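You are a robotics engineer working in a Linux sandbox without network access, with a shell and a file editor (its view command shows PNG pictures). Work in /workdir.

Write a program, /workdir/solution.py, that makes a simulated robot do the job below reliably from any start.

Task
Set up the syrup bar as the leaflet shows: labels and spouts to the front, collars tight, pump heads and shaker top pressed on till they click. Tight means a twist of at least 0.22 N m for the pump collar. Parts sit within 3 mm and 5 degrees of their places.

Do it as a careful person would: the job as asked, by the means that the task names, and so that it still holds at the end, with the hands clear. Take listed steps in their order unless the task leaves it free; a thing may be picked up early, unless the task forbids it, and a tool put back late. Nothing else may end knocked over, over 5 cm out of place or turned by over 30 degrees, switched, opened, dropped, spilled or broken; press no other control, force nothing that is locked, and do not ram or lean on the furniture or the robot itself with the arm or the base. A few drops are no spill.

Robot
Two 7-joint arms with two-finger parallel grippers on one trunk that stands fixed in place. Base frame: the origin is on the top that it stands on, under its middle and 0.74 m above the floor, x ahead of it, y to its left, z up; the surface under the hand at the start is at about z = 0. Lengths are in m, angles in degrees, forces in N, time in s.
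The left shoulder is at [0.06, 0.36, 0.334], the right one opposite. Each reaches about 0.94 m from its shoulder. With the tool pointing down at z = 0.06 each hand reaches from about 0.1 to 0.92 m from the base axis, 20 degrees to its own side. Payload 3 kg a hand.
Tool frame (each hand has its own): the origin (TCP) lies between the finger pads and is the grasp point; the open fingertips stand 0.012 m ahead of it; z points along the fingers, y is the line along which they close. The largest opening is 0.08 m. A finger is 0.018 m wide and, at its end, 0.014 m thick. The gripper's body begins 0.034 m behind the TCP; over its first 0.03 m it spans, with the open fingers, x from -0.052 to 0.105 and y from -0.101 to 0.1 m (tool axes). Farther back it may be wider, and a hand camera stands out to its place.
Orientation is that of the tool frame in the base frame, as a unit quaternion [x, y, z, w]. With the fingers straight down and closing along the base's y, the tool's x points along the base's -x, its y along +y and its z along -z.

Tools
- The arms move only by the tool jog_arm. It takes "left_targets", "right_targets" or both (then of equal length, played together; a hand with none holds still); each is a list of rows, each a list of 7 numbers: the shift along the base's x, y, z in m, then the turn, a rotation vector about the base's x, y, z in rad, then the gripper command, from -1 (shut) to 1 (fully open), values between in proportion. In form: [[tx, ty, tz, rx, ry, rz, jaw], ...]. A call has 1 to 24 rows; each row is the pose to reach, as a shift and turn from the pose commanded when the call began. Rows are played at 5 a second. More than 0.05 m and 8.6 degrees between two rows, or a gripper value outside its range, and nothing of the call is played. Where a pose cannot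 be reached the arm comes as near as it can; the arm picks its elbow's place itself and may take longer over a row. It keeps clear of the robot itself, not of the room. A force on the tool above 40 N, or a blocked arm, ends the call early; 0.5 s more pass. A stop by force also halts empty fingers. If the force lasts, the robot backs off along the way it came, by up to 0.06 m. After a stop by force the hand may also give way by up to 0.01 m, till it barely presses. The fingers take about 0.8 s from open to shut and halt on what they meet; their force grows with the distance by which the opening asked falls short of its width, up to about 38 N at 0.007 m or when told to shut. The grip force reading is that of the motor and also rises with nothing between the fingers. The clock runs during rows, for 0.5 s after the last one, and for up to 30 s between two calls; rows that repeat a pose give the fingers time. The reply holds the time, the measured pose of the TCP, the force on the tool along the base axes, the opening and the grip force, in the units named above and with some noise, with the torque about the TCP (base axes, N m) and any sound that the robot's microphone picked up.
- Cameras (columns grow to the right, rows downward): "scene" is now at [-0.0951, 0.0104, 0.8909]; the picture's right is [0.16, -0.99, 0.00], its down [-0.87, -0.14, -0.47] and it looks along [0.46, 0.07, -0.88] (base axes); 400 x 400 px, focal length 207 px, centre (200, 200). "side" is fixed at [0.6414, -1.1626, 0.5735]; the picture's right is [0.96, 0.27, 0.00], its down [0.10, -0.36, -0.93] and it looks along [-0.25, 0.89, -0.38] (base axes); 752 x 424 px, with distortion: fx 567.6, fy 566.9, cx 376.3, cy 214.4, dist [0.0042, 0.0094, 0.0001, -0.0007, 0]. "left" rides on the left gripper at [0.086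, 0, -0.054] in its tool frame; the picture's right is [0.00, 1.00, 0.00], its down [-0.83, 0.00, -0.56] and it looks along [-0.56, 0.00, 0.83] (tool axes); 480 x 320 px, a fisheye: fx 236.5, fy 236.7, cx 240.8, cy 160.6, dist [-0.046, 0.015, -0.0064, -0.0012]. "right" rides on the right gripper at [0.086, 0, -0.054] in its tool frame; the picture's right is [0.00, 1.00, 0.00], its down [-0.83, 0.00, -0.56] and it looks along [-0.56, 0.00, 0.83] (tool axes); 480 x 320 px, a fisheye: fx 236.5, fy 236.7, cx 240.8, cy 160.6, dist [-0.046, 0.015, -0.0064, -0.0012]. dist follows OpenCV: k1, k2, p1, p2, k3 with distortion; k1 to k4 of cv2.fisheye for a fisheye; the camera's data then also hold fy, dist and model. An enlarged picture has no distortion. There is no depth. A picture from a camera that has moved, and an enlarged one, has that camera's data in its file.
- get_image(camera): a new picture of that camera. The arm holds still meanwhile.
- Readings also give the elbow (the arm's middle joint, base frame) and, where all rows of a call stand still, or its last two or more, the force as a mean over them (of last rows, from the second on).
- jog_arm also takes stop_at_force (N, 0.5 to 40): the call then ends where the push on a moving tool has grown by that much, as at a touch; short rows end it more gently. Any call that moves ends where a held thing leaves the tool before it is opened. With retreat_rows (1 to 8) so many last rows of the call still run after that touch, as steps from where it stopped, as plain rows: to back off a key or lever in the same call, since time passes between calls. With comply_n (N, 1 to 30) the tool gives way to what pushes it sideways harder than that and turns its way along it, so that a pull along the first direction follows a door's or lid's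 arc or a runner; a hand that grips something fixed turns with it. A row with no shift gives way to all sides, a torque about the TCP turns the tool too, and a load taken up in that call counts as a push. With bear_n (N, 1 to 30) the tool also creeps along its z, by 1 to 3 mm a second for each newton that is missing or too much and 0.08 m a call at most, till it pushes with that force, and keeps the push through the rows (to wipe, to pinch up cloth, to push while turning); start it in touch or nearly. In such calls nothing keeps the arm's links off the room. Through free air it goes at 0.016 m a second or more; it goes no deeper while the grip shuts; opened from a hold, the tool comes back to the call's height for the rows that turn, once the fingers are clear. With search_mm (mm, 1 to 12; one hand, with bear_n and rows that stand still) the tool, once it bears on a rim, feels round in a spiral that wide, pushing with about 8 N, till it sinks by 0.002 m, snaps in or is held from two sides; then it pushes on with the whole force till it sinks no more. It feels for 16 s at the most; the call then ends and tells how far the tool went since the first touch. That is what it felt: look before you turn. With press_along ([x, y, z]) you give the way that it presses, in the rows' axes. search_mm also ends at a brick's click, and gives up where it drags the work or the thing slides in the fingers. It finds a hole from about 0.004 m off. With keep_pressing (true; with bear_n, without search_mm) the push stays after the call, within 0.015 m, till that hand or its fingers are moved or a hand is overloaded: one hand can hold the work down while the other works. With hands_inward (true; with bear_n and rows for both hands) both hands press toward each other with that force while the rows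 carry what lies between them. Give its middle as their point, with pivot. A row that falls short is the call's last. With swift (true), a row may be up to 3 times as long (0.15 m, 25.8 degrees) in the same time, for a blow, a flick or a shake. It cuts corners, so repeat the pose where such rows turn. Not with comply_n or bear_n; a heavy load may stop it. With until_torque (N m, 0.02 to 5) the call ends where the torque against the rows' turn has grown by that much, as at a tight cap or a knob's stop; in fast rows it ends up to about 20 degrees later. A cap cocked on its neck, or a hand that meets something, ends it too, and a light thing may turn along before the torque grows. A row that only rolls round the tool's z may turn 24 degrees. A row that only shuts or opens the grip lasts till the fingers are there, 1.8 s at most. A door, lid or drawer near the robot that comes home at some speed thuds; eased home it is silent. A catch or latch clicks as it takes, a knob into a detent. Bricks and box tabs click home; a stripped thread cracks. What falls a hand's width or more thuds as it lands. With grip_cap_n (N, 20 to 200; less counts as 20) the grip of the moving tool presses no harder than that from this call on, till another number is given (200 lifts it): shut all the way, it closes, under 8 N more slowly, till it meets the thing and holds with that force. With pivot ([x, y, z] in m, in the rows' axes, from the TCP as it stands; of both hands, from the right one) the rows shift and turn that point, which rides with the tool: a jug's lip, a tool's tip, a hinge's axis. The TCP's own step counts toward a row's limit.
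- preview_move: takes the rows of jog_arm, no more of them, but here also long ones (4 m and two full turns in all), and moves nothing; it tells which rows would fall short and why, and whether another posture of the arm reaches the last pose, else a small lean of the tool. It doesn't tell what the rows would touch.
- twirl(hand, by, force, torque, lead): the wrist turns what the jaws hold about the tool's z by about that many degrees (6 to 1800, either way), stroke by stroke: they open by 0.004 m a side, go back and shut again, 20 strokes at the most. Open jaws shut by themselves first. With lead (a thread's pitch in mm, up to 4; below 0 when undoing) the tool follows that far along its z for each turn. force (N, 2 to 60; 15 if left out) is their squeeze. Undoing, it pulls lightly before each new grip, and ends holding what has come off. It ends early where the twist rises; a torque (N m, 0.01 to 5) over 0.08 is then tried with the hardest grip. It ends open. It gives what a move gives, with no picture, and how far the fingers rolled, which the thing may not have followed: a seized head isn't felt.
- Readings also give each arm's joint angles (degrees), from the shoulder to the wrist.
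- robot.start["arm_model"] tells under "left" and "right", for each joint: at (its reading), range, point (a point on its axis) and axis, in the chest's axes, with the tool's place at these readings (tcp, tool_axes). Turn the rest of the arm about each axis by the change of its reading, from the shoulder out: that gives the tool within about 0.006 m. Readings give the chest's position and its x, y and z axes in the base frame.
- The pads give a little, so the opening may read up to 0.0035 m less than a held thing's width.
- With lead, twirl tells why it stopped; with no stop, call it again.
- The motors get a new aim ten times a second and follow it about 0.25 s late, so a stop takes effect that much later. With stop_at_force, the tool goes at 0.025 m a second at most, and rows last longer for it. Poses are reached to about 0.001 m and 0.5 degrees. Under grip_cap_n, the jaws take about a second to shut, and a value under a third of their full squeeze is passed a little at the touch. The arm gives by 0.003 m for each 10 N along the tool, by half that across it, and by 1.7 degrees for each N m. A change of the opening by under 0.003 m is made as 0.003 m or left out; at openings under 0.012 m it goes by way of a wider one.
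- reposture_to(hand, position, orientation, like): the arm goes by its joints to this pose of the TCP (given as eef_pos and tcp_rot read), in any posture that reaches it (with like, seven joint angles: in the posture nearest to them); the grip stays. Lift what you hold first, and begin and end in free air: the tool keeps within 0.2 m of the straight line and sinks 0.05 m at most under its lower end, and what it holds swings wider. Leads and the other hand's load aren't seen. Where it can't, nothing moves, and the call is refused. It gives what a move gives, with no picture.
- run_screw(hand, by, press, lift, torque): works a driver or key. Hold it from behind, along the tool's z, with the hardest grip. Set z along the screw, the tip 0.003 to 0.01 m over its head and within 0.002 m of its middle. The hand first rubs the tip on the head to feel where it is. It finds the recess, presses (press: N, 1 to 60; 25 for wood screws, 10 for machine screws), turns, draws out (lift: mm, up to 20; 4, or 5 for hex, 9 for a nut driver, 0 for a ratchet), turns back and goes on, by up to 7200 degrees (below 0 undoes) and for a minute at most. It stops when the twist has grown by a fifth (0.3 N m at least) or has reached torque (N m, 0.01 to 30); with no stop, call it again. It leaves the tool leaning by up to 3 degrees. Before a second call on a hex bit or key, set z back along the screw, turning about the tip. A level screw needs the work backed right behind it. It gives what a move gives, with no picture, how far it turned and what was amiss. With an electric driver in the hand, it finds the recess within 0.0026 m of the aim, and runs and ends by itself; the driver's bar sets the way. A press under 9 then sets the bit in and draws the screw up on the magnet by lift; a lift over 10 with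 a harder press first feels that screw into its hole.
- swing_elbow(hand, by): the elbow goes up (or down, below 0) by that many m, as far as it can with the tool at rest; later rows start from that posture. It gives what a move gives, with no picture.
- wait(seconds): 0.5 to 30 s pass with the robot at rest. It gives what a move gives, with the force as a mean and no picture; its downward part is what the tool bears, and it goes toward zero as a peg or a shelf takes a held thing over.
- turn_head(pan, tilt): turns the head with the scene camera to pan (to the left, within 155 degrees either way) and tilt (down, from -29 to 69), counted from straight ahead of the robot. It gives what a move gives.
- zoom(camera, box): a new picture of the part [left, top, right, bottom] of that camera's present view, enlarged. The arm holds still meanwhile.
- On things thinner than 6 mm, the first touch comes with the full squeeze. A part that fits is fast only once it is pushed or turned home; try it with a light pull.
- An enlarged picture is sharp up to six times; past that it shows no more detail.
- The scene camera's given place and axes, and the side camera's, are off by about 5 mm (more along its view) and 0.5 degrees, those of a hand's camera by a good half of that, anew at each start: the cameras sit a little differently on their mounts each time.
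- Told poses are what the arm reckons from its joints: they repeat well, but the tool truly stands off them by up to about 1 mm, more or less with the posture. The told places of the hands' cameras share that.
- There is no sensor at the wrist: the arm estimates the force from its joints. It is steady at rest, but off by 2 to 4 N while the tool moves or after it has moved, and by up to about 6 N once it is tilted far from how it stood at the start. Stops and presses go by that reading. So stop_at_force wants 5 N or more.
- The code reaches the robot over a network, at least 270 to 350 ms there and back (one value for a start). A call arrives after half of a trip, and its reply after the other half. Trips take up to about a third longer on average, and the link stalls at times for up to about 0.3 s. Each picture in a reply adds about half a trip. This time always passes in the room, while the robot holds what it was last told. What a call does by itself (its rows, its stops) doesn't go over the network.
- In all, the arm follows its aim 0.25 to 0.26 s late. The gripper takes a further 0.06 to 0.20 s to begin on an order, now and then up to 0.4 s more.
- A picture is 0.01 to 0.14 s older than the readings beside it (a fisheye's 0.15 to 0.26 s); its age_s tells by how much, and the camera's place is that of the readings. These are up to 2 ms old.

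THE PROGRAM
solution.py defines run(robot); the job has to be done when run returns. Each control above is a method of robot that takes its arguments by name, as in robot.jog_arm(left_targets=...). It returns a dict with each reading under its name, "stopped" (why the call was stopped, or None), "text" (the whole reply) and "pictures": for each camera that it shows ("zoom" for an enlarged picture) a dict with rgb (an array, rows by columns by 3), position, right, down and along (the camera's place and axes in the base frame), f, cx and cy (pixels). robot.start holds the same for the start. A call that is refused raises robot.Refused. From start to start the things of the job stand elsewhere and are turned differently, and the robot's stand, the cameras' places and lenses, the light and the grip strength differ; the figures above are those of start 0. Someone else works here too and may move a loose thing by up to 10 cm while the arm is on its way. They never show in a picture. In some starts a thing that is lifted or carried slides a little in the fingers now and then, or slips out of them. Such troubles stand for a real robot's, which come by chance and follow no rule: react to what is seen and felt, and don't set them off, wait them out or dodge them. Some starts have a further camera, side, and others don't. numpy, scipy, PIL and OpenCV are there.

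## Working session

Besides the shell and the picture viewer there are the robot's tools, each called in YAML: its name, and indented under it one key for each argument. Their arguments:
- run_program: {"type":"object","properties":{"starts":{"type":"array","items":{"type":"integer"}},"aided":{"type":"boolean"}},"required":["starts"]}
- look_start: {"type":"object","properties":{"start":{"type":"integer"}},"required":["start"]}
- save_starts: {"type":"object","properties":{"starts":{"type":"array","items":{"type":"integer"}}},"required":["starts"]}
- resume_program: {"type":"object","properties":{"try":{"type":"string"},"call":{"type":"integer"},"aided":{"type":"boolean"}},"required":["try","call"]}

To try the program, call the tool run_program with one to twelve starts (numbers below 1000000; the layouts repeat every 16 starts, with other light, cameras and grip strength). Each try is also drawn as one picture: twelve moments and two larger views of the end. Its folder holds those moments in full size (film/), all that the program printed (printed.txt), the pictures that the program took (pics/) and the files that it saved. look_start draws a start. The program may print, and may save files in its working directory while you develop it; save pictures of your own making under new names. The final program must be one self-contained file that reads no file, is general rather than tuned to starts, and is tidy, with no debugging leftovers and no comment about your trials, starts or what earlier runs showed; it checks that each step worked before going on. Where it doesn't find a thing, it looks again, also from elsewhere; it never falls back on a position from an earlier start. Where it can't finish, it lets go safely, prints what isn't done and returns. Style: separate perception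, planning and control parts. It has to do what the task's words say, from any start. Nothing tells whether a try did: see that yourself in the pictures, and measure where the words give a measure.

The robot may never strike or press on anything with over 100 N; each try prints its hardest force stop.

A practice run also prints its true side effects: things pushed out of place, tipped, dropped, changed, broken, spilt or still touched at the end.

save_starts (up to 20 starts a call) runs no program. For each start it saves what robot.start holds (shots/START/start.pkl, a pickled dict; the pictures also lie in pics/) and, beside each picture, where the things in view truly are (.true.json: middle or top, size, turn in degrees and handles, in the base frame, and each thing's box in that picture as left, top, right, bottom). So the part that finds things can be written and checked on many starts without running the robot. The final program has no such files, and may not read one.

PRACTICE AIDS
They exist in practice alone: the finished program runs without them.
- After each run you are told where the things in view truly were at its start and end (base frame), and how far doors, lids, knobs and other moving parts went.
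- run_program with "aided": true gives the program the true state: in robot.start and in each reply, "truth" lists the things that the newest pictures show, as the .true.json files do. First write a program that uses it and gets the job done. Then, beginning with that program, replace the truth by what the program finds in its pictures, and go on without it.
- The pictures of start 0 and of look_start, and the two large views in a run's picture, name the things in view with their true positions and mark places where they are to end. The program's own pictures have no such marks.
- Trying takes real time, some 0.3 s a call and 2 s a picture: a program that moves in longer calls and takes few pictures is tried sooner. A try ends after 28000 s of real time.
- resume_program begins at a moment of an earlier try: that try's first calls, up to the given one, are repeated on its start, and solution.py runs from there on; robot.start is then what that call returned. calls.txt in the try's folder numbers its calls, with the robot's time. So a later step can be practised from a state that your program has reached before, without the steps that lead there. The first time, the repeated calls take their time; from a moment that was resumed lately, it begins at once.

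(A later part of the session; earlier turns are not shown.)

```bash
cd /workdir; cat dev/p6_job.py
```

```text
# ======================================================================================================
# Control, part 3: handling the parts
# ======================================================================================================

THREAD_TRAVEL, THREAD_DEGREES, COLLAR_TORQUE = 0.0065, 730, 0.4
PRESSES = (22, 33)


class Hands:
    """The skills. `retreats` holds for each hand the pose in free air that it goes back to when a step fails."""

    def __init__(self, body, room, planner, mover, scout):
        self.body, self.room, self.planner, self.mover, self.scout = body, room, planner, mover, scout
        self.loads, self.retreats = mover.loads, {}

    def straddle(self, load, picks):
        """Brings the open jaws round the thing. Returns the hand."""
        body, thing, hand, planned = self.body, load.thing, picks[0].hand, load.thing.pose
        if thing.shape is TROUGH:
            self.scout.look_at(thing, [hand])
        reach = self.mover.go(picks)
        body.grip(hand, load.hold.opening)

        def grasp():
            if load.hold.round:
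                return shifted(reach.path[1], thing.pose[:3, 3] - planned[:3, 3])
            return thing.pose @ inverse(planned) @ reach.path[1]

        self.scout.inspect(hand, thing)
        if np.linalg.norm(rotation_between(grasp(), reach.path[1])) > 25 * DEG:
            raise Trouble(f"the {thing.shape.name} is turned another way")
        self.retreats[hand] = backed(grasp(), STANDOFF)
        self.planner.failed.append(reach)
        body.glide(hand, backed(grasp(), STANDOFF - 0.02))
        body.glide(hand, grasp(), stop_at_force=10)
        self.scout.inspect(hand, thing, 0.003, 2 * DEG)
        body.settle(hand, grasp(), 0.0006)
        if np.linalg.norm(body.tool(hand)[:3, 3] - grasp()[:3, 3]) > 0.003:
            raise Trouble(f"the hand does not get near enough to the {thing.shape.name}")
        self.planner.failed.pop()
        return hand

    def grasp(self, hand, load):
        thing = load.thing
        held = load.held if any(load.hold.skews) else inverse(self.body.tool(hand)) @ thing.pose
        spin = yaw_of(inverse(held) @ load.held)
        held = held @ upright(0, 0, 0, spin - wrap(spin, thing.shape.symmetry or 1e-6))
        self.body.grip(hand, 0.0)
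        if not load.hold.fits(self.body.width(hand)):
            self.body.grip(hand, load.hold.opening)
            raise self.scout.missing(thing) if thing.fell else Trouble(f"the jaws did not close on the {thing.shape.name}")
        jolted = thing.shape is TROUGH or load.hold is not HOLDS[thing.shape.kind]
        self.loads[hand] = replace(load, held=held, source=thing.pose, jolted=jolted)
        thing.carrier, thing.fell = None, isinstance(thing.shape, Fallen)

    def pick(self, load, picks):
        """Takes the thing and lifts it. Returns the hand."""
        hand = self.straddle(load, picks)
        self.grasp(hand, load)
        self.retreats[hand] = raised(self.body.aims[hand], load.hold.lift)
        self.body.glide(hand, self.retreats[hand], 0.015)
        del self.retreats[hand]
        self.check_hold(hand)
        return hand

    def holds(self, hand):
        return bool(self.loads[hand]) and self.loads[hand].hold.fits(self.body.width(hand))

    def check_hold(self, hand):
        if not self.holds(hand):
            raise Trouble("the part slipped from the fingers")

    def seating(self, hand, target):
        """The tool pose that puts the held part at the target; a round one may keep its turn."""
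        load = self.loads[hand]
        if load.hold.round:
            target = pose(target[:3, 3], turn("z", yaw_of(self.body.tool(hand) @ load.held @ inverse(target))) @ target[:3, :3])
        return target @ load.grip

    def carry(self, hand, targets, height):
        """Takes the held part to this height above one of the targets, and returns that one."""
        reach = self.mover.go(self.planner.placings(hand, self.loads[hand], targets, height))
        self.retreats[hand] = reach.path[0]
        self.check_hold(hand)
        return reach.path[1] @ self.loads[hand].held

    def bring(self, hand, site):
        """Brings the held part to just above its site. Returns the tool pose that seats it."""
        self.carry(hand, site.targets, site.looks[0])
        if site.base.shape is not STAND:
            self.scout.look_past_load(hand, site.base.thing)
        for height, lower in zip(site.looks, site.looks[1:] + (site.entry + 0.003,)):
            self.scout.inspect_load(hand, site)
            seated = self.seating(hand, site.pose)
            self.body.glide(hand, raised(seated, height))
            self.retreats[hand] = raised(seated, site.looks[0])
            self.body.glide(hand, raised(seated, lower), stop_at_force=8)
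        self.body.settle(hand, raised(seated, lower), 0.0004, 0.2 * DEG if site.shape is TROUGH else 0.6 * DEG)
        return seated

    def above(self, hand, T):
        return self.body.tool(hand)[2, 3] - T[2, 3]

    def push(self, hand, seated, force):
        self.body.push_down(hand, self.above(hand, seated), force)
        self.check_hold(hand)

    def clicked(self):
        return self.body.heard("snap", "click")

    def lower(self, hand, seated, rest, caught):
        """Lowers the held part into a hole or onto a pin as far as a light push takes it."""
        self.body.sounds.clear()
        self.push(hand, seated, 7)
        if self.above(hand, seated) > rest + 0.0015:
            self.push(hand, seated, 11)
        if self.above(hand, seated) > caught and not self.clicked():
            self.body.feel_for_hole(hand)
        if self.above(hand, seated) > caught and not self.clicked():
            raise Trouble(f"the {self.loads[hand].thing.shape.name} does not go in")

    def press(self, hand, site, seated):
        """Presses the held part down on its site. Returns whether it clicked."""
        for force in PRESSES:
            if not self.clicked():
                self.push(hand, seated, force)
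        if not self.clicked() and self.above(hand, seated) > site.rest / 2:
            raise Trouble(f"the {site.shape.name} does not go home")
        return self.clicked()

    def press_by_fingertips(self, site):
        """Presses once more on the part that sits at the site. Returns whether it clicked."""
        body, lid = self.body, site.pose[:3, 3] + (site.shape.points[:, 2].max() + 0.012) * UP
        paths = [[tool_pose(lid + height * UP, heading) for height in (STANDOFF, 0.0)] for heading in SPINS]
        reach = self.mover.go(cheapest_first(reach for hand in HANDS for reach in self.planner.reaches(hand, paths, 0.0, self.room.pile(site.base.thing))))
        hand, self.retreats[reach.hand] = reach.hand, reach.path[0]
        body.grip(hand, 0.002)
        body.move(hand, raised(reach.path[1], site.entry + 0.003), stop_at_force=8)
        body.sounds.clear()
        for force in PRESSES:
            if not self.clicked():
                body.push_down(hand, self.above(hand, reach.path[1]), force)
        self.withdraw(hand)
        body.grip(hand, 0.06)
        return self.clicked()

    def screw(self, hand, site):
        """Turns the collar between the open jaws down its thread. Returns whether it became tight. One that jams long
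        before the thread's end is turned back and started anew."""
        body, lowest, turned = self.body, site.pose[2, 3] + 0.0205, 0
        for _ in range(5):
            to_go = THREAD_TRAVEL * np.clip(1 - turned / THREAD_DEGREES, 0, 1)
            body.move(hand, raised(body.aims[hand], lowest + to_go + 0.0015 - body.tool(hand)[2, 3]), stop_at_force=8)
            reply = body.twirl(hand, by=900, force=22, torque=COLLAR_TORQUE, lead=float(max(0.2, 400 * (to_go + 0.0015))))
            turned += abs(reply["fingers rolled"])
            if "torque asked for" in (reply["stopped"] or ""):
                if turned > 0.7 * THREAD_DEGREES:
                    return True
                body.twirl(hand, by=-float(turned + 90), force=30, torque=2 * COLLAR_TORQUE, lead=-1000 * THREAD_TRAVEL * 360 / THREAD_DEGREES)
                turned = 0
        return False

    def straighten(self, hand, site):
        """Turns the head between the open jaws on its pump till its spout points to the front."""
        head = site.thing
        for _ in range(3):
            self.scout.inspect(hand, head, 0.003, 15 * DEG)
            if abs(site.twist(head)) < 2.5 * DEG:
                return
            turned = head.pose @ upright(0, 0, 0, site.twist(head))
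            self.body.grip(hand, 0.0)
            self.body.move(hand, turned @ inverse(head.pose) @ self.body.aims[hand])
            self.body.grip(hand, HOLDS[HEAD].opening)
            head.pose = turned

    def let_go(self, hand):
        load = self.loads[hand]
        thing, T = load.thing, self.body.tool(hand) @ load.held
        self.body.grip(hand, load.hold.opening)
        self.loads[hand], self.retreats[hand] = None, backed(self.body.tool(hand), STANDOFF)
        if thing.fell and lean_of(T) > 45 * DEG:
            thing.shape, T = thing.shape.righted, T @ thing.shape.rest
        thing.pose = upright(*T[:3, 3], yaw_of(T))

    def withdraw(self, hand):
        self.body.glide(hand, backed(self.body.aims[hand], STANDOFF))
        del self.retreats[hand]

    def put_by(self, hand, targets=()):
        """Sets the held part down at one of these poses, or else at any free spot or where it came from."""
        load = self.loads[hand]
        thing, height = load.thing, load.hold.lift
        target = self.carry(hand, targets or sum(self.planner.rests(thing), []) + [load.source], height)
        self.scout.inspect_load(hand)
        seated = self.seating(hand, target)
        self.body.glide(hand, raised(seated, height))
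        self.body.move(hand, raised(seated, 0.03 if thing.shape.kind is PUMP else 0.012), stop_at_force=8)
        if thing.fell and thing.shape.kind is not PUMP:
            self.body.move(hand, seated, 0.002, stop_at_force=7)
        else:
            self.lower(hand, seated, 0.02, 0.02)
        self.let_go(hand)
        thing.put_by, thing.carrier = True, self.room.all(RACK)[0] if thing.shape is PUMP else None
        thing.pose[2, 3] = RACKED_Z if thing.carrier else 0.0 if thing.fell else target[2, 3]
        self.withdraw(hand)

    def recover(self):
        """After a failed step: notes what has fallen, and brings the hands back into free air."""
        for hand in HANDS:
            if self.loads[hand] and not self.holds(hand):
                load, self.loads[hand] = self.loads[hand], None
                thing = load.thing
                thing.pose, thing.fell = upright(*self.body.tool(hand)[:2, 3]), True
                if thing.shape is PUMP and apart(thing.pose, load.source) < 0.01:
                    thing.pose, thing.carrier = load.source, self.room.all(RACK)[0]
                else:
                    self.room.lose(thing)
            if self.loads[hand]:
                self.loads[hand].jolted = True
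            if hand in self.retreats:
                self.body.move(hand, self.retreats.pop(hand))

    def give_up(self):
        """Sets down what is still held, on a free spot or else on what lies below, and parks the arms."""
        with suppress(Trouble):
            self.recover()
        for hand in filter(self.loads.get, HANDS):
            with suppress(Trouble):
                self.put_by(hand)
            with suppress(Trouble):
                if self.loads[hand]:
                    self.body.move(hand, raised(self.body.aims[hand], -self.body.tool(hand)[2, 3]), stop_at_force=7)
                    self.let_go(hand)
                    self.withdraw(hand)
        with suppress(Trouble):
            self.mover.park_both()


# ======================================================================================================
# Control, part 4: the job
# ======================================================================================================

ATTEMPTS, EASY = 10, 8.5


class Job:
    def __init__(self, robot):
        self.body, self.room = Body(robot), Room()
        self.planner = Planner(self.body, self.room)
        self.mover = Mover(self.body, self.planner)
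        self.scout = Scout(self.body, self.room, self.planner, self.mover)
        self.hands = Hands(self.body, self.room, self.planner, self.mover, self.scout)
        self.sites = []

    def tidy(self, site):
        """Finds what is lost, and stands up what has fallen over."""
        for kind in [thing.shape.kind for thing in self.room.lost if not thing.carrier]:
            self.scout.find(kind)
        for thing in [thing for thing in self.room.things if thing.shape.kind in FALLEN]:
            for turns in range(6):
                if thing.fell and not thing.carrier:
                    self.scout.identify(thing)
                if isinstance(thing.shape, Fallen) and not (turns < 5 and (self.relay(thing, np.inf) or self.make_way(thing, site))):
                    raise Trouble(f"the {thing.shape.name} has fallen and can't be stood up")

    def loose(self, site):
        """The parts that could go to the site, the nearest first."""
        self.tidy(site)
        if all(thing.placed for thing in self.room.all(site.shape)):
            self.scout.find(RACK if site.shape is PUMP else site.shape)
        return sorted((thing for thing in self.room.all(site.shape) if not thing.placed), key=lambda thing: apart(thing.pose, site.pose))

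    def fetch(self, site):
        """Picks up a part for the site, by way of a free spot where no one grip serves well. Returns the hand."""
        holds = [HOLDS[site.shape]] + (MAKESHIFTS[TROUGH] if site.shape is TROUGH else [])
        for limit in (EASY, 1.5 * EASY, np.inf, np.inf):
            things = self.loose(site)
            if site.shape in FLASKS:
                self.scout.read_label(things[0])
            for thing in things:
                plan = self.planner.transfer(thing, holds, site.targets, site.looks[0], limit)
                if plan:
                    return self.hands.pick(*plan)
            fresh = [thing for thing in things if not thing.put_by and thing.shape is not PUMP]
            if not any(self.relay(thing, limit) for thing in fresh) and limit == np.inf and not self.make_way(things[0], site):
                self.relay(things[0], limit)
        raise Trouble(f"the {site.shape.name} is out of reach")

    def relay(self, thing, limit, shunned=()):
        """Takes the thing to a free spot, well away from the solids `shunned`. Returns whether there is a way to do so that
        costs less than `limit`."""
        holds = [HOLDS[thing.shape]] + MAKESHIFTS.get(thing.shape, [])
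        for targets in self.planner.rests(thing, shunned) if self.planner.within_reach(thing, holds) else ():
            plan = self.planner.transfer(thing, holds, targets, holds[0].lift, limit + 1)
            if plan:
                self.hands.put_by(self.hands.pick(replace(plan[0], tries=0), plan[1]), targets)
                return True
        return False

    def make_way(self, part, site):
        """Puts by the loose thing that is most in the way of taking the part to its site. Returns whether there was one."""
        wanted = moved(part.shape.bulk, part.pose) + moved(part.shape.bulk, site.pose)
        gaps = {thing: distances(wanted, thing.pose[:3, 3]).min() for thing in self.room.things
                if thing.shape in HOLDS and not thing.carrier and thing is not part}
        near = sorted((thing for thing in gaps if gaps[thing] < ELBOW_ROOM), key=lambda thing: gaps[thing] - thing.shape.points[:, 2].max())
        return any(self.relay(thing, np.inf, wanted) for thing in near)

    def take(self, site):
        """Returns a hand that holds a part for the site."""
        for hand, load in self.hands.loads.items():
            if load and load.tries:
                return hand
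            if load:
                self.hands.put_by(hand)
        return self.fetch(site)

    def mount(self, site):
        """Puts a part into the site and makes it fast."""
        hands, hand = self.hands, self.take(site)
        thing = hands.loads[hand].thing
        hands.loads[hand].tries -= 1
        seated = hands.bring(hand, site)
        hands.lower(hand, seated, site.rest, site.caught)
        site.fast = site.shape in (HEAD, TOP) and hands.press(hand, site, seated)
        hands.let_go(hand)
        thing.pose = upright(*site.pose[:3, 3], yaw_of(thing.pose))
        if site.shape not in (COLLAR, HEAD, TOP):
            hands.withdraw(hand)
            self.check(hand, site, thing)
            site.take(thing)
            site.done = True
            return
        site.take(thing)
        if site.shape is COLLAR:
            site.done = hands.screw(hand, site)
        elif site.shape is HEAD:
            hands.straighten(hand, site)
        hands.withdraw(hand)

    def review(self, site):
        """Looks at a head or a top from above. Presses it again if it has not clicked, and turns a head right."""
        thing, site.done = site.thing, False
        site.fast = site.fast or self.hands.press_by_fingertips(site)
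        for _ in range(3):
            self.scout.look_at(thing)
            site.done = site.fast and (site.shape is TOP or abs(site.twist(thing)) < 3.5 * DEG)
            if site.done or not site.fast:
                return
            plan = self.planner.transfer(thing, [HOLDS[HEAD]], site.targets, site.looks[0])
            if not plan:
                raise Trouble("the pump head is out of reach")
            hand = self.hands.straddle(*plan)
            self.hands.straighten(hand, site)
            self.hands.withdraw(hand)

    def check(self, hand, site, thing):
        """Looks whether a part that has been set in stands right; if not, it stays a loose part."""
        try:
            self.scout.inspect(hand, thing, 0.008)
        except Missing:
            self.scout.look_at(thing)
        if thing.shape in FLASKS:
            self.scout.read_label(thing, by_sight=True)
        turned = thing.shape in FLASKS and abs(site.twist(thing)) > 4.5 * DEG
        if turned or apart(thing.pose, site.pose) > 0.004:
            raise Trouble(f"the {thing.shape.name} does not stand right")

    def miss(self, thing, site):
        """Takes a thing that was not seen for moved, along with its pile. What is on the stand gets a second look
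        first, and then a part just set on is taken to have fallen off."""
        if thing.bottom.shape is STAND and self.scout.misses(thing.shape, thing.pose) < 2:
            return
        if thing is site.thing and not site.fast:
            site.vacate()
        if thing.fell:
            thing.carrier = None
        for hand in filter(self.hands.loads.get, HANDS):
            self.hands.put_by(hand)
        self.room.lose(thing.bottom)

    def fill(self, site):
        """Tries till the site has its part, getting over what goes wrong on the way."""
        last = None
        for _ in range(ATTEMPTS):
            try:
                self.hands.recover()
                if isinstance(last, Missing):
                    self.miss(last.thing, site)
                if not site.thing:
                    self.mount(site)
                if site.shape in (HEAD, TOP):
                    self.review(site)
                return
            except Trouble as trouble:
                print(f"{site.name}: {trouble}")
                last = trouble
        raise Trouble(f"the {site.name} could not be fitted")

    def explore(self):
        for _ in range(3):
            try:
                self.sites = leaflet_steps(self.scout.explore())
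                return
            except Trouble as trouble:
                print(f"looking round: {trouble}")
        raise Trouble("the table could not be surveyed")


def run(robot):
    job = Job(robot)
    try:
        job.explore()
        for site in job.sites + [site for site in job.sites if site.shape is HEAD]:
            job.fill(site)
        job.mover.park_both()
    except Trouble as trouble:
        print(f"Stopped: {trouble}.")
        job.hands.give_up()
    undone = [site.name for site in job.sites or leaflet_steps(None) if not site.done]
    print(f"Not done, or not confirmed: {', '.join(undone)}." if undone else "The syrup bar is set up.")
```

```bash
cd /workdir; cat dev/p0_head.py dev/p1_shapes.py
```

```text
"""Sets up the syrup bar as its leaflet shows.

The file has four parts: the shapes of the things, perception (finding things and measuring their
poses in pictures), planning (arm postures and collision-free ways) and control (moves, skills and
the order of the job). Lengths are in metres and angles in radians unless a name says otherwise.
"""
from contextlib import suppress
from dataclasses import dataclass, field, replace
from functools import cached_property, partial

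import cv2
import numpy as np
from scipy import ndimage
from scipy.sparse import csr_matrix
from scipy.sparse.csgraph import dijkstra
from scipy.spatial import cKDTree
from scipy.spatial.transform import Rotation

HANDS = ("left", "right")
OTHER = {"left": "right", "right": "left"}
UP = np.array([0.0, 0.0, 1.0])
DEG = np.pi / 180


class Trouble(Exception):
    """A step did not go as it should."""


def pose(position=(0, 0, 0), rotation=None):
    T = np.eye(4)
    T[:3, 3] = position
    if rotation is not None:
        T[:3, :3] = rotation
    return T


def turn(axis, angle):
    return Rotation.from_euler(axis, angle).as_matrix()


def upright(x, y, z=0.0, yaw=0.0):
    return pose((x, y, z), turn("z", yaw))


def shifted(T, shift):
    return pose(T[:3, 3] + shift, T[:3, :3])


def raised(T, height):
    return shifted(T, height * UP)


def backed(T, distance):
    return shifted(T, -distance * T[:3, 2])


def inverse(T):
    return pose(-T[:3, :3].T @ T[:3, 3], T[:3, :3].T)


def apply(T, points):
    return np.asarray(points) @ T[:3, :3].T + T[:3, 3]


def yaw_of(T):
    return np.arctan2(T[1, 0] - T[0, 1], T[0, 0] + T[1, 1])


def lean_of(T):
    return np.arccos(np.clip(T[2, 2], -1, 1))


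def wrap(angle, period=2 * np.pi):
    return (angle + period / 2) % period - period / 2


def unit(v):
    return v / (np.linalg.norm(v, axis=-1, keepdims=True) + 1e-12)


def rotation_between(A, B):
    """The rotation vector, in base axes, that takes pose A's axes to pose B's."""
    return Rotation.from_matrix(B[:3, :3] @ A[:3, :3].T).as_rotvec()


def apart(A, B):
    return np.linalg.norm(A[:2, 3] - B[:2, 3])


def tool_pose(position, heading, tilt=0.0):
    """Fingers down, the hand camera looking toward `heading`; `tilt` leans the fingers that way too."""
    return pose(position, turn("z", heading) @ turn("y", np.pi - tilt))


@dataclass
class Solid:
    """A box, or with `radius` a box rounded in plan (an upright cylinder if it has no width)."""
    frame: np.ndarray
    half: tuple
    radius: float = 0.0

    def moved(self, T):
        return Solid(T @ self.frame, self.half, self.radius)


def box(x, y, z):
    bounds = np.array([x, y, z], float)
    return Solid(pose(bounds.mean(1)), tuple(np.diff(bounds)[:, 0] / 2))


def cylinder(radius, z, x=0.0, y=0.0):
    return Solid(pose((x, y, np.mean(z))), (0.0, 0.0, (z[1] - z[0]) / 2), radius)


def moved(solids, T):
    return [solid.moved(T) for solid in solids]


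def distances(solids, points):
    """Signed distances from points (..., 3) to each solid: (..., len(solids))."""
    frames = np.array([s.frame for s in solids], np.float32)
    axes = frames[:, :3, :3].transpose(1, 2, 0).reshape(3, -1)
    origins = np.einsum("sij,si->js", frames[:, :3, :3], frames[:, :3, 3])
    flat = np.asarray(points, np.float32).reshape(-1, 3)
    d = np.abs((flat @ axes).reshape(len(flat), 3, -1) - origins) - np.array([s.half for s in solids], np.float32).T
    plan = (np.hypot(np.maximum(d[:, 0], 0), np.maximum(d[:, 1], 0)) + np.minimum(np.maximum(d[:, 0], d[:, 1]), 0)
            - np.array([s.radius for s in solids], np.float32))
    out = np.hypot(np.maximum(plan, 0), np.maximum(d[:, 2], 0)) + np.minimum(np.maximum(plan, d[:, 2]), 0)
    return out.reshape(np.shape(points)[:-1] + (len(solids),))


# ======================================================================================================
# The things. A thing's frame stands at the middle of its foot, z up, with its front toward -y.
# ======================================================================================================

def segment(a, b, spacing):
    a, b = np.array(a, float), np.array(b, float)
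    count = max(2, int(np.linalg.norm(b - a) / spacing))
    t = (np.arange(count)[:, None] + 0.75) / (count + 0.5)
    return np.hstack([a + t * (b - a), np.tile(unit(b - a), (count, 1))])


def circle(radius, z, count, x=0.0, y=0.0):
    angle = np.arange(count) * 2 * np.pi / count
    c, s, one = np.cos(angle), np.sin(angle), np.ones(count)
    return np.stack([x + radius * c, y + radius * s, z * one, -s, c, 0 * one], 1)


def placed(rows, T):
    """Rows of edge points and tangents, moved by T."""
    return np.hstack([apply(T, rows[:, :3]), rows[:, 3:] @ T[:3, :3].T])


def rectangle(x, y, z, spacing, corner=0.0):
    return ([segment((x[0] + corner, v, z), (x[1] - corner, v, z), spacing) for v in y]
            + [segment((u, y[0] + corner, z), (u, y[1] - corner, z), spacing) for u in x])


def span(middle, half):
    return middle - half, middle + half


def walls(x, y, z, thickness):
    return [box((x[0], x[0] + thickness), y, z), box((x[1] - thickness, x[1]), y, z),
            box(x, (y[0], y[0] + thickness), z), box(x, (y[1] - thickness, y[1]), z)]


@dataclass(eq=False)
class Shape:
    """`creases` are rows of edge points with their tangents and `barrels` (radius, z0, z1, x, y) the round parts
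    whose outline is seen. `opaque` solids hide what lies behind them and `bulk` is kept clear of. `lid` is the height of
    the level face that is looked for, with `marks` that show only from well above. The edges repeat after a turn by
    `symmetry` (0 for any turn)."""
    name: str
    creases: list
    opaque: list
    bulk: list
    barrels: list = field(default_factory=list)
    lid: float = 0.0
    symmetry: float = 0.0
    marks: list = field(default_factory=list)

    @property
    def kind(self):
        return self

    @property
    def points(self):
        return np.vstack(self.creases)[:, :3]

    @property
    def radius(self):
        return np.linalg.norm(self.points[:, :2], axis=1).max()

    def edges(self, eye):
        rows = self.creases + (self.marks if eye[2] - self.lid > 0.45 * np.hypot(*eye[:2]) else [])
        for radius, z0, z1, *middle in self.barrels:
            dx, dy = eye[:2] - middle
            for side in (-1, 1) if np.hypot(dx, dy) > 2 * radius else ():
                angle = np.arctan2(dy, dx) + side * np.arccos(radius / np.hypot(dx, dy))
                outward = np.array([np.cos(angle), np.sin(angle)])
                if (outward * middle >= 0).all():
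                    x, y = middle + radius * outward
                    rows.append(segment((x, y, z0), (x, y, z1), max((radius + np.hypot(*middle) / 2) / 6, 0.001)))
        return rows


@dataclass(eq=False)
class Fallen(Shape):
    """A part as it may lie after a fall. About a quarter turn round its y makes it the shape `righted`, whose
    frame has the pose `rest` in this one's. From a lean of `slack` it rocks the rest of the way by itself."""
    righted: Shape = None
    rest: np.ndarray = None
    slack: float = 0.0

    @property
    def kind(self):
        return self.righted.kind

    @property
    def risen(self):
        """The pose in which it is let go so as to stand at the origin."""
        T = inverse(self.rest) @ pose(rotation=turn("y", -self.slack))
        return raised(T, -apply(T, self.points)[:, 2].min())

    def edges(self, eye):
        return [placed(rows, self.rest) for rows in self.righted.edges(apply(inverse(self.rest), eye))]


def toppled(shape, middle, lean=90, roll=0, slack=0):
    """The shape fallen toward -x, with what was the height `middle` of its axis above the origin (angles in degrees)."""
    T = pose(rotation=turn("y", -lean * DEG) @ turn("z", roll * DEG))
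    rest = shifted(T, -middle * T[:3, 2] * [1, 1, 0] - apply(T, shape.points)[:, 2].min() * UP)
    return Fallen(shape.name, [placed(rows, rest) for rows in shape.creases], moved(shape.opaque, rest), moved(shape.bulk, rest),
                  lid=apply(rest, middle * UP)[2], symmetry=2 * np.pi, righted=shape, rest=rest, slack=slack * DEG)


def overturned(lying, slack=0):
    """A part on its head, from its shape on its side."""
    shape = toppled(lying, lying.lid, 180 - lean_of(lying.rest) / DEG, slack=slack)
    return replace(shape, lid=shape.points[:, 2].max(), symmetry=2 * np.pi * (shape.kind is HEAD))


FLOOR_Z = 0.016
POCKET_X, POCKET_Y = (-0.152, -0.076, 0.0, 0.076), 0.0255
RING_X, TROUGH_X, TROUGH_Y = 0.152, -0.038, -0.0335


def stand_shape():
    plate = span(0, 0.1948), span(0, 0.0623)
    rim, bed = (span(TROUGH_X, 0.15), span(TROUGH_Y, 0.025)), (span(TROUGH_X, 0.146), span(TROUGH_Y, 0.021))
    creases = rectangle(*plate, FLOOR_Z - 0.0003, 0.005, 0.003) + rectangle(*plate, 0.0003, 0.005, 0.003)
    creases += rectangle(*rim, 0.022, 0.008) + rectangle(*bed, 0.022, 0.008) + rectangle(*bed, FLOOR_Z, 0.008)
    creases += [circle(0.0276, 0.036, 36, RING_X, POCKET_Y), circle(0.0247, 0.036, 36, RING_X, POCKET_Y),
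                circle(0.0276, FLOOR_Z, 24, RING_X, POCKET_Y)]
    opaque = [box(*plate, (0.001, FLOOR_Z - 0.001)), cylinder(0.0276, (0.01, 0.036), RING_X, POCKET_Y)] + walls(*rim, (0.01, 0.022), 0.004)
    for x in POCKET_X:
        for half, z, spacing in ((0.031, 0.044, 0.005), (0.028, 0.044, 0.005), (0.031, FLOOR_Z, 0.008), (0.026, FLOOR_Z, 0.008)):
            creases += rectangle(span(x, half), span(POCKET_Y, half), z, spacing)
        opaque += walls(span(x, 0.031), span(POCKET_Y, 0.031), (0.01, 0.044), 0.003)
    bulk = [box(*plate, (0, 0.022)), box((-0.183, 0.107), span(POCKET_Y, 0.031), (0, 0.044)),
            cylinder(0.028, (0, 0.036), RING_X, POCKET_Y)]
    return Shape("stand", creases, opaque, bulk, lid=FLOOR_Z, symmetry=2 * np.pi)


def flask_shape(name):
    top, foot, core = span(0, 0.0245), span(0, 0.025), span(0, 0.0232)
    creases = rectangle(top, top, 0.103, 0.002, 0.004) + rectangle(foot, foot, 0.001, 0.004, 0.005)
    creases += [circle(0.014, 0.1343, 20), circle(0.0107, 0.134, 14), circle(0.023, 0.1028, 28)]
    barrels = [(0.014, 0.117, 0.134, 0, 0)] + [(0.005, 0.004, 0.098, x, y) for x in span(0, 0.02) for y in span(0, 0.02)]
    opaque = [box(core, core, (0.001, 0.103)), cylinder(0.0135, (0.1, 0.133))]
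    return Shape(name, creases, opaque, [box(top, top, (0, 0.103)), cylinder(0.015, (0.1, 0.135))], barrels, 0.103, np.pi / 2)


def round_shape(name, steps, rings, lid):
    """A turned part from its steps (radius, z0, z1) and its visible rings (radius, z)."""
    solids = [cylinder(radius, (z0, z1)) for radius, z0, z1 in steps]
    creases = [circle(radius, z, int(16 + 1800 * radius)) for radius, z in rings]
    return Shape(name, creases, solids, solids, [(*step, 0, 0) for step in steps], lid)


def stacked(lower, upper, height):
    """The shape of one turned part with another on it."""
    lift = upright(0, 0, height)
    return replace(lower, creases=lower.creases + [rows + [0, 0, height, 0, 0, 0] for rows in upper.creases],
                   opaque=lower.opaque + moved(upper.opaque, lift),
                   barrels=lower.barrels + [np.add(barrel, (0, height, height, 0, 0)) for barrel in upper.barrels])


def head_shape():
    body = round_shape("pump head", [(0.014, 0, 0.0188)],
                       [(0.014, 0.0188), (0.012, 0.0209), (0.014, 0.0137), (0.014, 0.0), (0.0046, 0.0)], 0.02)
    sides, tip, heights = span(0, 0.004), -0.0552, ((0.0192, 0.0163), (0.011, 0.0104))
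    spout = [segment((x, -0.014, root), (x, tip, end), 0.0015) for x in sides for root, end in heights]
    spout += [segment((sides[0], tip, z), (sides[1], tip, z), 0.0015) for _, z in heights]
    spout += [segment((x, tip, 0.0104), (x, tip, 0.0163), 0.0015) for x in sides]
    solids = body.bulk + [box(sides, (tip, -0.01), (0.011, 0.0163)),
                          box(sides, (0.0003, 0.045), (-0.004, 0)).moved(pose((0, tip, 0.0163), turn("x", 4 * DEG)))]
    return replace(body, creases=body.creases + spout, opaque=solids, bulk=body.bulk + [box(sides, (tip, -0.01), (0.0105, 0.019))],
                   symmetry=2 * np.pi)


def top_shape():
    rings = [(0.0231, z) for z in (0.0, 0.0121, 0.014, 0.0161)] + [(0.0215, 0.0177), (0.0207, 0.0)]
    body = round_shape("shaker top", [(0.0232, 0.0, 0.0161)], rings, 0.0177)
    dots = [circle(0.0015, 0.0177, 6, *middle[:2]) for radius, count in ((0, 1), (0.0068, 6), (0.0136, 12))
            for middle in circle(radius, 0, count)]
    solids = body.bulk + [cylinder(0.0213, (0.016, 0.0177))]
    return replace(body, marks=dots, opaque=solids, bulk=solids, symmetry=np.pi / 3)


def trough_shape():
    x, y, inside = span(0, 0.145), span(0, 0.02), (span(0, 0.1424), span(0, 0.0174))
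    creases = (rectangle(span(0, 0.1445), span(0, 0.0197), 0.019, 0.002, 0.005) + rectangle(*inside, 0.0195, 0.002, 0.004)
               + rectangle(*inside, 0.002, 0.002, 0.004) + rectangle(x, y, 0.001, 0.004, 0.006))
    creases = [rows[::3] if len(rows) > 30 else rows for rows in creases]
    opaque = walls(span(0, 0.1442), span(0, 0.0192), (0, 0.019), 0.0014) + [box(x, y, (0, 0.001))]
    return Shape("drip trough", creases, opaque, walls(x, y, (0, 0.02), 0.0015), lid=0.02, symmetry=np.pi)


def rack_shape():
    x, y = span(0, 0.109), span(0, 0.0217)
    creases = rectangle(x, y, RACK_Z, 0.004) + [circle(0.0136, RACK_Z + 0.0015, 16, hole) for hole in RACK_HOLES]
    return Shape("rack", creases, [box(x, y, (RACK_Z - 0.012, RACK_Z))], [box(x, span(0, 0.031), (0, RACK_Z))],
                 lid=RACK_Z, symmetry=np.pi)


def leaflet_shape():
    lean = pose(rotation=turn("x", 60 * DEG))
    flat = rectangle(span(0, 0.212), (0, 0.302), 0, 0.008) + rectangle((0.01, 0.196), (0.015, 0.074), 0, 0.003)
    bulk = [box(span(0, 0.214), (0, 0.306), (-0.02, 0)).moved(lean), box(span(0, 0.214), (0.12, 0.2), (0, 0.2))]
    return Shape("leaflet", [placed(rows, lean) for rows in flat], bulk[:1], bulk, symmetry=2 * np.pi)


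RACK_Z, RACKED_Z, RACK_HOLES = 0.122, 0.006, (-0.078, -0.026, 0.026, 0.078)
STAND, TROUGH, HEAD, TOP = stand_shape(), trough_shape(), head_shape(), top_shape()
FLASKS = [flask_shape(flavour + " flask") for flavour in ("cake batter", "chocolate", "raspberry", "mint")]
RACK, LEAFLET = rack_shape(), leaflet_shape()
PUMP = round_shape("pump", [(0.003, 0.001, 0.064), (0.009, 0.081, 0.116), (0.0136, 0.116, 0.1175), (0.006, 0.1175, 0.145), (0.004, 0.146, 0.155)],
                   [(0.003, 0.0005), (0.0135, 0.1175), (0.006, 0.1448), (0.004, 0.155), (0.003, 0.156)], 0.1175)
COLLAR = round_shape("pump collar", [(0.0184, 0.0, 0.013)], [(0.0177, 0.0171), (0.0065, 0.0171), (0.0182, 0.0), (0.014, 0.0)], 0.017)
COLLAR.opaque = COLLAR.bulk = COLLAR.bulk + [cylinder(0.0177, (0.013, 0.0171))]
SHAKER = round_shape("sprinkle shaker", [(0.022, 0.002, 0.0547)],
                     [(0.022, 0.0), (0.022, 0.0547), (0.0188, 0.0575), (0.0165, 0.0575), (0.0196, 0.0666), (0.0166, 0.0676)], 0.03)
SHAKER.bulk = SHAKER.bulk + [cylinder(0.0196, (0.054, 0.068))]
COLLAR_Z = 0.1035
COLLARED_PUMP = stacked(PUMP, COLLAR, COLLAR_Z)

LYING_PUMP = toppled(PUMP, 0.1, 84.8)
FALLEN = {PUMP: [LYING_PUMP], SHAKER: [toppled(SHAKER, 0.03)], **{flask: [toppled(flask, 0.055)] for flask in FLASKS},
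          COLLAR: [toppled(COLLAR, 0.0085, slack=25)], TOP: [toppled(TOP, 0.009, 97, slack=25)],
          HEAD: [toppled(HEAD, 0.01, roll=roll, slack=20) for roll in (-10.5, 190.5)]}
for cap in (COLLAR, TOP):
    FALLEN[cap].append(overturned(FALLEN[cap][0]))
FALLEN[HEAD].append(overturned(toppled(HEAD, 0.01), 18))
```

```bash
cd /workdir; cat dev/p5_scout.py
```

```text
# ======================================================================================================
# Control, part 2: getting about, and looking for things
# ======================================================================================================

INVENTORY = {STAND: 1, RACK: 1, **{flask: 1 for flask in FLASKS}, SHAKER: 1, TROUGH: 1, COLLAR: 4, HEAD: 4, TOP: 1, PUMP: 4}
SURE, LIKELY, DOUBTFUL, PRINTED = 0.75, 0.55, 0.42, 0.22
LEAST_SUPPORT = {SHAKER: 0.28, FALLEN[SHAKER][0]: 0.3, LYING_PUMP: 0.55}


class NoWay(Trouble):
    """The arm can't be brought to where it is wanted."""


class Missing(Trouble):
    def __init__(self, thing):
        super().__init__(f"the {thing.shape.name} is not where it was")
        self.thing = thing


class Mover:
    """Takes the hands about the room, with what they carry."""

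    def __init__(self, body, planner):
        self.body, self.planner = body, planner
        self.loads = {hand: None for hand in HANDS}

    def space(self, hand):
        other = self.body.posture(OTHER[hand])
        if self.loads[hand]:
            return self.planner.carrying(hand, other, self.loads[hand])
        return self.planner.space(hand, other, opening=self.body.width(hand))

    def steer(self, hand, goal):
        """Takes the tool by rows along the line that a move of the joints to the goal would give it."""
        start = self.body.posture(hand)
        steps = np.linspace(0, 1, int(np.abs(goal - start).max() / (20 * DEG)) + 2)[:, None]
        poses = self.body.arms[hand].tool(start + steps * (goal - start))
        return self.space(hand).allows(start, poses) and all(self.body.move(hand, T) for T in poses[1:])

    def travel(self, hand, goal):
        """Returns whether the tool got to where the posture has it."""
        for _ in range(4):
            way = [] if self.body.is_at(hand, goal) else self.space(hand).way(self.body.posture(hand), goal)
            if way is None:
                return False
            refused = next((q for q in way if not self.body.reposture(hand, q)), None)
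            if refused is None:
                return True
            if self.steer(hand, refused):
                if refused is way[-1]:
                    return True
            elif not self.body.reposture(hand, (self.body.posture(hand) + refused) / 2):
                return False
        return False

    def park(self, hand):
        if not any(self.travel(hand, posture) for posture in self.planner.parks(hand)):
            raise Trouble(f"there is no way to park the {hand} arm")

    def park_both(self):
        for hand in sorted(HANDS, key=lambda hand: self.body.tool(hand)[2, 3]):
            self.park(hand)

    def go(self, reaches):
        """Goes to the start of the first of these reaches that there is a way to, and returns it."""
        for reach in reaches[:8]:
            hand = reach.hand
            self.planner.failed.append(reach)
            if self.travel(OTHER[hand], reach.park) and self.travel(hand, reach.posture):
                if self.body.is_at(hand, reach.posture) or reach.space.allows(self.body.posture(hand), reach.path):
                    return self.planner.failed.pop()
        raise NoWay("there is no way to get there")


class Scout:
    """Finds the things, and keeps their poses in the room up to date."""

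    def __init__(self, body, room, planner, mover):
        self.body, self.room, self.planner, self.mover = body, room, planner, mover
        self.cameras = Cameras(body, room)
        self.doubts, self.vacant = [], []
        self.ground = lattice(np.arange(0.04, 0.72, 0.03), np.arange(-0.8, 0.82, 0.03), [0.01])
        self.unseen = np.ones(len(self.ground), bool)
        extent = body.arms["left"].balls(np.array([body.posture("left"), PARKS["left"][0]]), ARM_BALLS)[..., 1] + ARM_BALLS[:, 4]
        room.area[1, 1] = extent.max() + 0.03

    def explore(self):
        """Learns the room and the cameras' mounts, and finds all parts. Returns the stand."""
        body, room = self.body, self.room
        room.unknown_height = 0.27
        self.mover.park_both()
        stand = self.find_stand()
        room.unknown_height = 0.17
        for hand in HANDS:
            self.calibrate_hand(hand, stand)
        self.mover.park_both()
        picture = self.cameras.overview()
        picture.blockers = body.shadow("scene")
        seen = locate(STAND, stand.pose, picture, 0.025, 1 * DEG, UNCALIBRATED)
        self.cameras.mounts["scene"] = calibrate(STAND, [picture], [seen.pose], known=stand.pose)[1]
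        room.things = [stand]
        self.find_furniture(picture)
        picture.blockers += room.blockers()
        self.take_stock(picture, room.area)
        self.search(INVENTORY)
        room.unknown_height = 0.0
        return stand

    def find_furniture(self, picture):
        self.room.area = table_edges(picture, table_colour(picture, np.array([[0.1, 0.5], [-0.45, 0.4]])))
        self.room.things.append(Thing(LEAFLET, spot_leaflet(picture, self.room.area).pose))

    def find_stand(self):
        for pan, tilt in ((0, 62), (15, 56), (-15, 56)):
            self.body.call("turn_head", pan=pan, tilt=tilt)
            picture, self.room.things = self.cameras.overview(), []
            self.find_furniture(picture)
            for score, T in spot(STAND, picture, self.room.area, 1, self.room.bulk(), UNCALIBRATED):
                if score > DOUBTFUL:
                    return self.room.add(STAND, upright(*T[:2, 3], 0, yaw_of(T)))
        raise Trouble("the stand is not to be seen")

    def calibrate_hand(self, hand, stand):
        """Learns a hand camera's mount from two opposite views of the stand, between which only the wrist turns."""
        above, axis = stand.pose[:3, 3] + 0.2 * UP, yaw_of(stand.pose)
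        paths = [[tool_pose(above, first + way * angle) for angle in (0, np.pi / 2, np.pi)]
                 for first in axis + np.radians([0, 180, 20, 160, 200, 340]) for way in (1, -1)]
        path = self.mover.go(self.planner.reaches(hand, paths)).path
        pictures, fits = [], []
        for turns in ([], path[1:]):
            for T in turns:
                self.body.glide(hand, T)
            pictures.append(self.cameras.closeup(hand, apply(self.body.tool(hand), [[-0.06, 0, 0.18]]), 0.125, [stand]))
            guesses = [stand.pose] if fits or hand != HANDS[0] else [stand.pose, stand.pose @ upright(0, 0, 0, np.pi)]
            fits.append(max((locate(STAND, T, pictures[-1], 0.024, 1.5 * DEG, UNCALIBRATED) for T in guesses), key=lambda fit: fit.support))
            stand.pose = upright(*fits[-1].pose[:2, 3], 0, yaw_of(fits[-1].pose))
        stand.pose, self.cameras.mounts[hand] = calibrate(STAND, pictures, [fit.pose for fit in fits])

    def lacking(self, shape):
        return INVENTORY[shape.kind] - len(self.room.all(shape.kind))

    def misses(self, shape, T):
        """How often a close look has failed to show such a thing at this place."""
        return sum(shape.kind is other.kind and apart(T, place) < 0.01 for other, place in self.vacant)

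    def missing(self, thing):
        self.vacant.append((thing.shape, thing.pose))
        return Missing(thing)

    def is_ruled_out(self, shape, T, picture):
        """A sighting from afar, or of a fallen part, does not count where a close look has shown that no such thing is there."""
        return self.misses(shape, T) > (0 if picture.camera == "scene" else 1 if isinstance(shape, Fallen) else np.inf)

    def sightings(self, kind, picture, area):
        """The best (score, shape, pose) for the lacking things of a kind, which may lie any way up if one of them fell."""
        fell, count = any(thing.fell and thing.shape.kind is kind for thing in self.room.lost), self.lacking(kind)
        shapes = [shape for shape in [kind] + FALLEN.get(kind, []) * fell if shape in PAINTS]
        found = [(score, shape, T) for shape in shapes for score, T in spot(shape, picture, area, count, self.room.bulk())[:count + 1]]
        return sorted(found, key=lambda sighting: -sighting[0])

    def take_stock(self, picture, area):
        """Adds the things that are still lacking and that the picture shows in and about the area."""
        around = np.clip(area + [-0.06, 0.06], *self.room.area.T[..., None])
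        for kind in filter(self.lacking, INVENTORY):
            for score, shape, T in self.sightings(kind, picture, around):
                if not self.room.has_room_for(shape, T) or self.is_ruled_out(shape, T, picture):
                    continue
                if score > (SURE if shape is kind or picture.camera == "scene" else LIKELY) and self.lacking(kind):
                    self.room.add(shape, upright(*T[:2, 3], 0, yaw_of(T))).signs = label_signs(T, picture) if shape in FLASKS else {}
                    picture.blockers += moved(shape.opaque, T)
                elif score > DOUBTFUL and (picture.camera == "scene" or apart(T, upright(*area.mean(1))) > 0.07):
                    self.doubts.append((score, shape, T))
        inside = ((self.ground[:, :2] > area[:, 0]) & (self.ground[:, :2] < area[:, 1])).all(1)
        self.unseen &= ~(inside & picture.shows(picture.project(self.ground), 20) & ~hidden(self.ground, picture.eye, picture.blockers, -0.012))

    def lookout(self):
        """The next point worth a close look: a doubtful sighting, else the middle of the largest patch not yet seen."""
        self.doubts = sorted((doubt for doubt in self.doubts if self.lacking(doubt[1])), key=lambda doubt: doubt[0])
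        if self.doubts:
            return self.doubts.pop()[2][:3, 3] + 0.02 * UP
        left = self.room.area[1, 1]
        bases = [cylinder(0.085, (0, 0.3), *arm.base[:2, 3]) for arm in self.body.arms.values()] + HEAD_POST[:1]
        points = self.ground[self.unseen & (np.abs(self.ground[:, 1] - left + 0.65) < 0.6) & (distances(self.room.bulk() + bases, self.ground).min(1) > 0.015)]
        if not len(points):
            return None
        worth = np.exp(-(np.linalg.norm(points[:, :2] - (0.25, left - 0.65), axis=1) / 0.45) ** 2)
        return points[((np.linalg.norm(points[:, None] - points, axis=-1) < 0.09) @ worth).argmax()]

    def search(self, shapes, looks=18):
        """Looks about with the hand cameras till none of these shapes is lacking, or nothing is left to look at."""
        for _ in range(looks):
            point = self.lookout() if any(map(self.lacking, shapes)) else None
            if point is None:
                return
            self.unseen &= np.linalg.norm(self.ground - point, axis=1) > 0.035
            with suppress(NoWay):
                self.look_round(self.mover.go(self.planner.views(point, SPINS, 0.3)).hand, point)

    def find(self, shape):
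        """Looks for a lacking thing: first round the place where it was lost, then all over the table."""
        room = self.room
        solids = shape.bulk + [solid for thing in room.lost for solid in moved(thing.shape.bulk, thing.pose)]
        room.unknown_height = max(solid.frame[2, 3] + solid.half[2] for solid in solids) + 0.01
        for thing in room.lost:
            self.doubts.append((1.0, thing.shape, thing.pose))
            self.unseen |= np.linalg.norm(self.ground[:, :2] - thing.pose[:2, 3], axis=1) < 0.13
        try:
            self.search([shape], 2)
            for _ in range(2):
                if self.lacking(shape):
                    self.mover.park_both()
                    self.take_stock(self.cameras.overview(), room.area)
                    self.search([shape], 10)
                    self.unseen |= bool(self.lacking(shape))
        finally:
            room.unknown_height = 0.0
        if self.lacking(shape):
            for thing in room.lost:
                thing.fell = len(room.pile(thing.bottom)) == 1
            raise Trouble(f"a {shape.name} is not to be found")

    def look_round(self, hand, point, reach=0.12):
        area = np.column_stack([point[:2] - reach, np.minimum(point[:2] + reach, self.room.area[:, 1])])
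        self.take_stock(self.cameras.closeup(hand, point[None], reach + 0.02), area)

    def looks_of(self, thing):
        """The shape that a thing shows: a pump's collar counts as a part of it."""
        return COLLARED_PUMP if thing.shape is PUMP and len(self.room.pile(thing)) > 1 else thing.shape

    def measure(self, thing, picture, radius, swing):
        """Updates the thing's pose from the picture. One that was found again where it seemed missing may show less clearly."""
        shape = self.looks_of(thing)
        fit = {TROUGH: locate_trough, HEAD: locate_head}.get(shape, partial(locate, shape))(thing.pose, picture, radius, swing)
        least = LEAST_SUPPORT.get(shape, 0.4) * (1 if thing.fell else max(0.6, 0.8 ** self.misses(shape, thing.pose)))
        if fit.support < least or len(fit.sure) < 40:
            raise self.missing(thing)
        measured = upright(*fit.pose[:2, 3], thing.pose[2, 3], yaw_of(fit.pose))
        self.room.move(thing, measured)
        if thing.shape in FLASKS:
            for quarter, sign in label_signs(measured, picture).items():
                thing.signs[quarter] = max(sign, thing.signs.get(quarter, 0))

    def inspect(self, hand, thing, radius=0.012, swing=6 * DEG):
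        """Measures a thing in a close-up of its own."""
        poses = turned_poses([thing.pose]) if thing.shape is HEAD else [thing.pose]
        points = np.vstack([apply(T, thing.shape.points) for T in poses])
        self.measure(thing, self.cameras.closeup(hand, points, radius + 0.004, [thing]), radius, swing)

    def inspect_load(self, hand, site=None):
        """Measures how the hand holds its part, and in the same picture where the base of its site stands."""
        tool, load = self.body.tool(hand), self.mover.loads[hand]
        thing = load.thing
        points, shown = apply(tool @ load.held, thing.shape.points), [thing]
        if site:
            base = site.base.thing
            there = apply(base.pose, base.shape.points)
            points = np.vstack([points, there[np.linalg.norm(there - site.pose[:3, 3], axis=1) < (0.06 if base.shape is PUMP else 0.16)]])
            shown += self.room.pile(base) if base.shape is PUMP else [base]
        picture = self.cameras.closeup(hand, points, 0.008, shown)
        fit = locate_in_hand(thing.shape, tool @ load.held, tool, picture, load.jolted)
        if fit.support < 0.25:
            raise Trouble(f"the {thing.shape.name} is not seen in the hand")
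        thing.pose, load.held = fit.pose, inverse(tool) @ fit.pose
        if site:
            picture.blockers += moved(thing.shape.bulk + thing.shape.opaque, thing.pose)
            self.measure(base, picture, 0.005, 1 * DEG if base.shape is STAND else 4 * DEG)

    def look_past_load(self, hand, base):
        """Shifts the hand, where that is needed for its camera to see the base past the part that it holds."""
        tool, load = self.body.aims[hand], self.mover.loads[hand]
        side, space, lens = tool[:3, 1], self.mover.space(hand), self.cameras.lenses[hand]
        riding = self.body.hand_shadow(hand) + moved(load.thing.shape.opaque, tool @ load.held)
        shifts = [0 * side, 0.018 * side, -0.018 * side] + [distance * np.cross(side, UP) for distance in (0.02, 0.04, 0.06)]
        counts = np.zeros(len(shifts))
        for k, shift in enumerate(shifts):
            if k == 0 or space.allows(self.body.posture(hand), [shifted(tool, shift / 2), shifted(tool, shift)]):
                lens.pose = shifted(tool, shift) @ CAMERA_ON_TOOL
                lens.blockers = moved(riding, pose(shift)) + self.room.blockers([load.thing] + self.room.pile(base))
                counts[k] = len(Outline(self.looks_of(base), base.pose, lens).points)
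        choice = np.argmax(counts >= 0.75 * counts.max())
        if choice:
            self.body.glide(hand, shifted(tool, shifts[choice]))

    def look_at(self, thing, hands=HANDS):
        """Measures a thing from a view of its own: the trough from its side, where both its ends show."""
        headings = yaw_of(thing.pose) + np.radians([90, -90, 70, 110, -70, -110]) if thing.shape is TROUGH else SPINS
        point = apply(thing.pose, thing.shape.lid * UP)
        self.inspect(self.mover.go(self.planner.views(point, headings, 0.24, hands, [thing])).hand, thing, 0.022)

    def identify(self, thing):
        """Finds out how a part lies that fell. A view along it tells its ends apart."""
        kind = thing.shape.kind
        for _ in range(2):
            axis, point = yaw_of(thing.pose), apply(thing.pose, thing.shape.lid * UP)
            views = partial(self.planner.views, point, distance=0.22, without=[thing])
            hand = self.mover.go(views(axis + np.radians([0, 180, 25, 205, -25, 155])) or views(SPINS)).hand
            picture = self.cameras.closeup(hand, apply(thing.pose, thing.shape.points), 0.03, [thing])
            fits = [(0.03 * (shape is thing.shape and not yaw), shape, locate(shape, thing.pose @ upright(0, 0, 0, yaw), picture, 0.025, np.pi / 2))
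                    for shape in [kind] + FALLEN[kind] for yaw in (0, np.pi) if yaw < shape.symmetry or not yaw]
            _, thing.shape, fit = max(fits, key=lambda guess: guess[0] + guess[2].support)
            thing.pose = upright(*fit.pose[:2, 3], 0, yaw_of(fit.pose))
            self.measure(thing, picture, 0.002, 2 * DEG)
            thing.fell = thing.shape is not kind
            if not thing.fell or abs(wrap(yaw_of(thing.pose) - axis, np.pi)) < 30 * DEG:
                return

    def read_label(self, flask, by_sight=False):
        """Looks at a flask till the face with its label is known, and makes that face its front. Unless the label has to
        be known `by_sight`, three blank faces tell where it is."""
        for _ in range(4):
            unseen = [quarter for quarter in range(4) if quarter not in flask.signs]
            printed = [quarter for quarter, sign in flask.signs.items() if sign > PRINTED]
            if printed or len(unseen) == 1 and not by_sight:
                front = max(printed, key=flask.signs.get) if printed else unseen[0]
                flask.pose = flask.pose @ upright(0, 0, 0, front * np.pi / 2)
                flask.signs = {(quarter - front) % 4: sign for quarter, sign in flask.signs.items()}
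                return
            if not unseen:
                flask.signs = {}
                continue
            toward = [yaw_of(flask.pose) + (quarter + 1) * np.pi / 2 for quarter in unseen]
            point, views = flask.pose[:3, 3] + 0.06 * UP, []
            for wanted in (2, 1):
                headings = [h for h in yaw_of(flask.pose) + np.arange(8) * np.pi / 4 if (np.cos(h - np.array(toward)) > 0.5).sum() >= wanted]
                views += [replace(view, cost=view.cost - 2 * wanted) for view in self.planner.views(point, headings, 0.25, HANDS, [flask], (10 * DEG, 0.0, 25 * DEG))]
            self.inspect(self.mover.go(cheapest_first(views)).hand, flask)
        raise Trouble(f"the label of the {flask.shape.name} is not to be seen")
```

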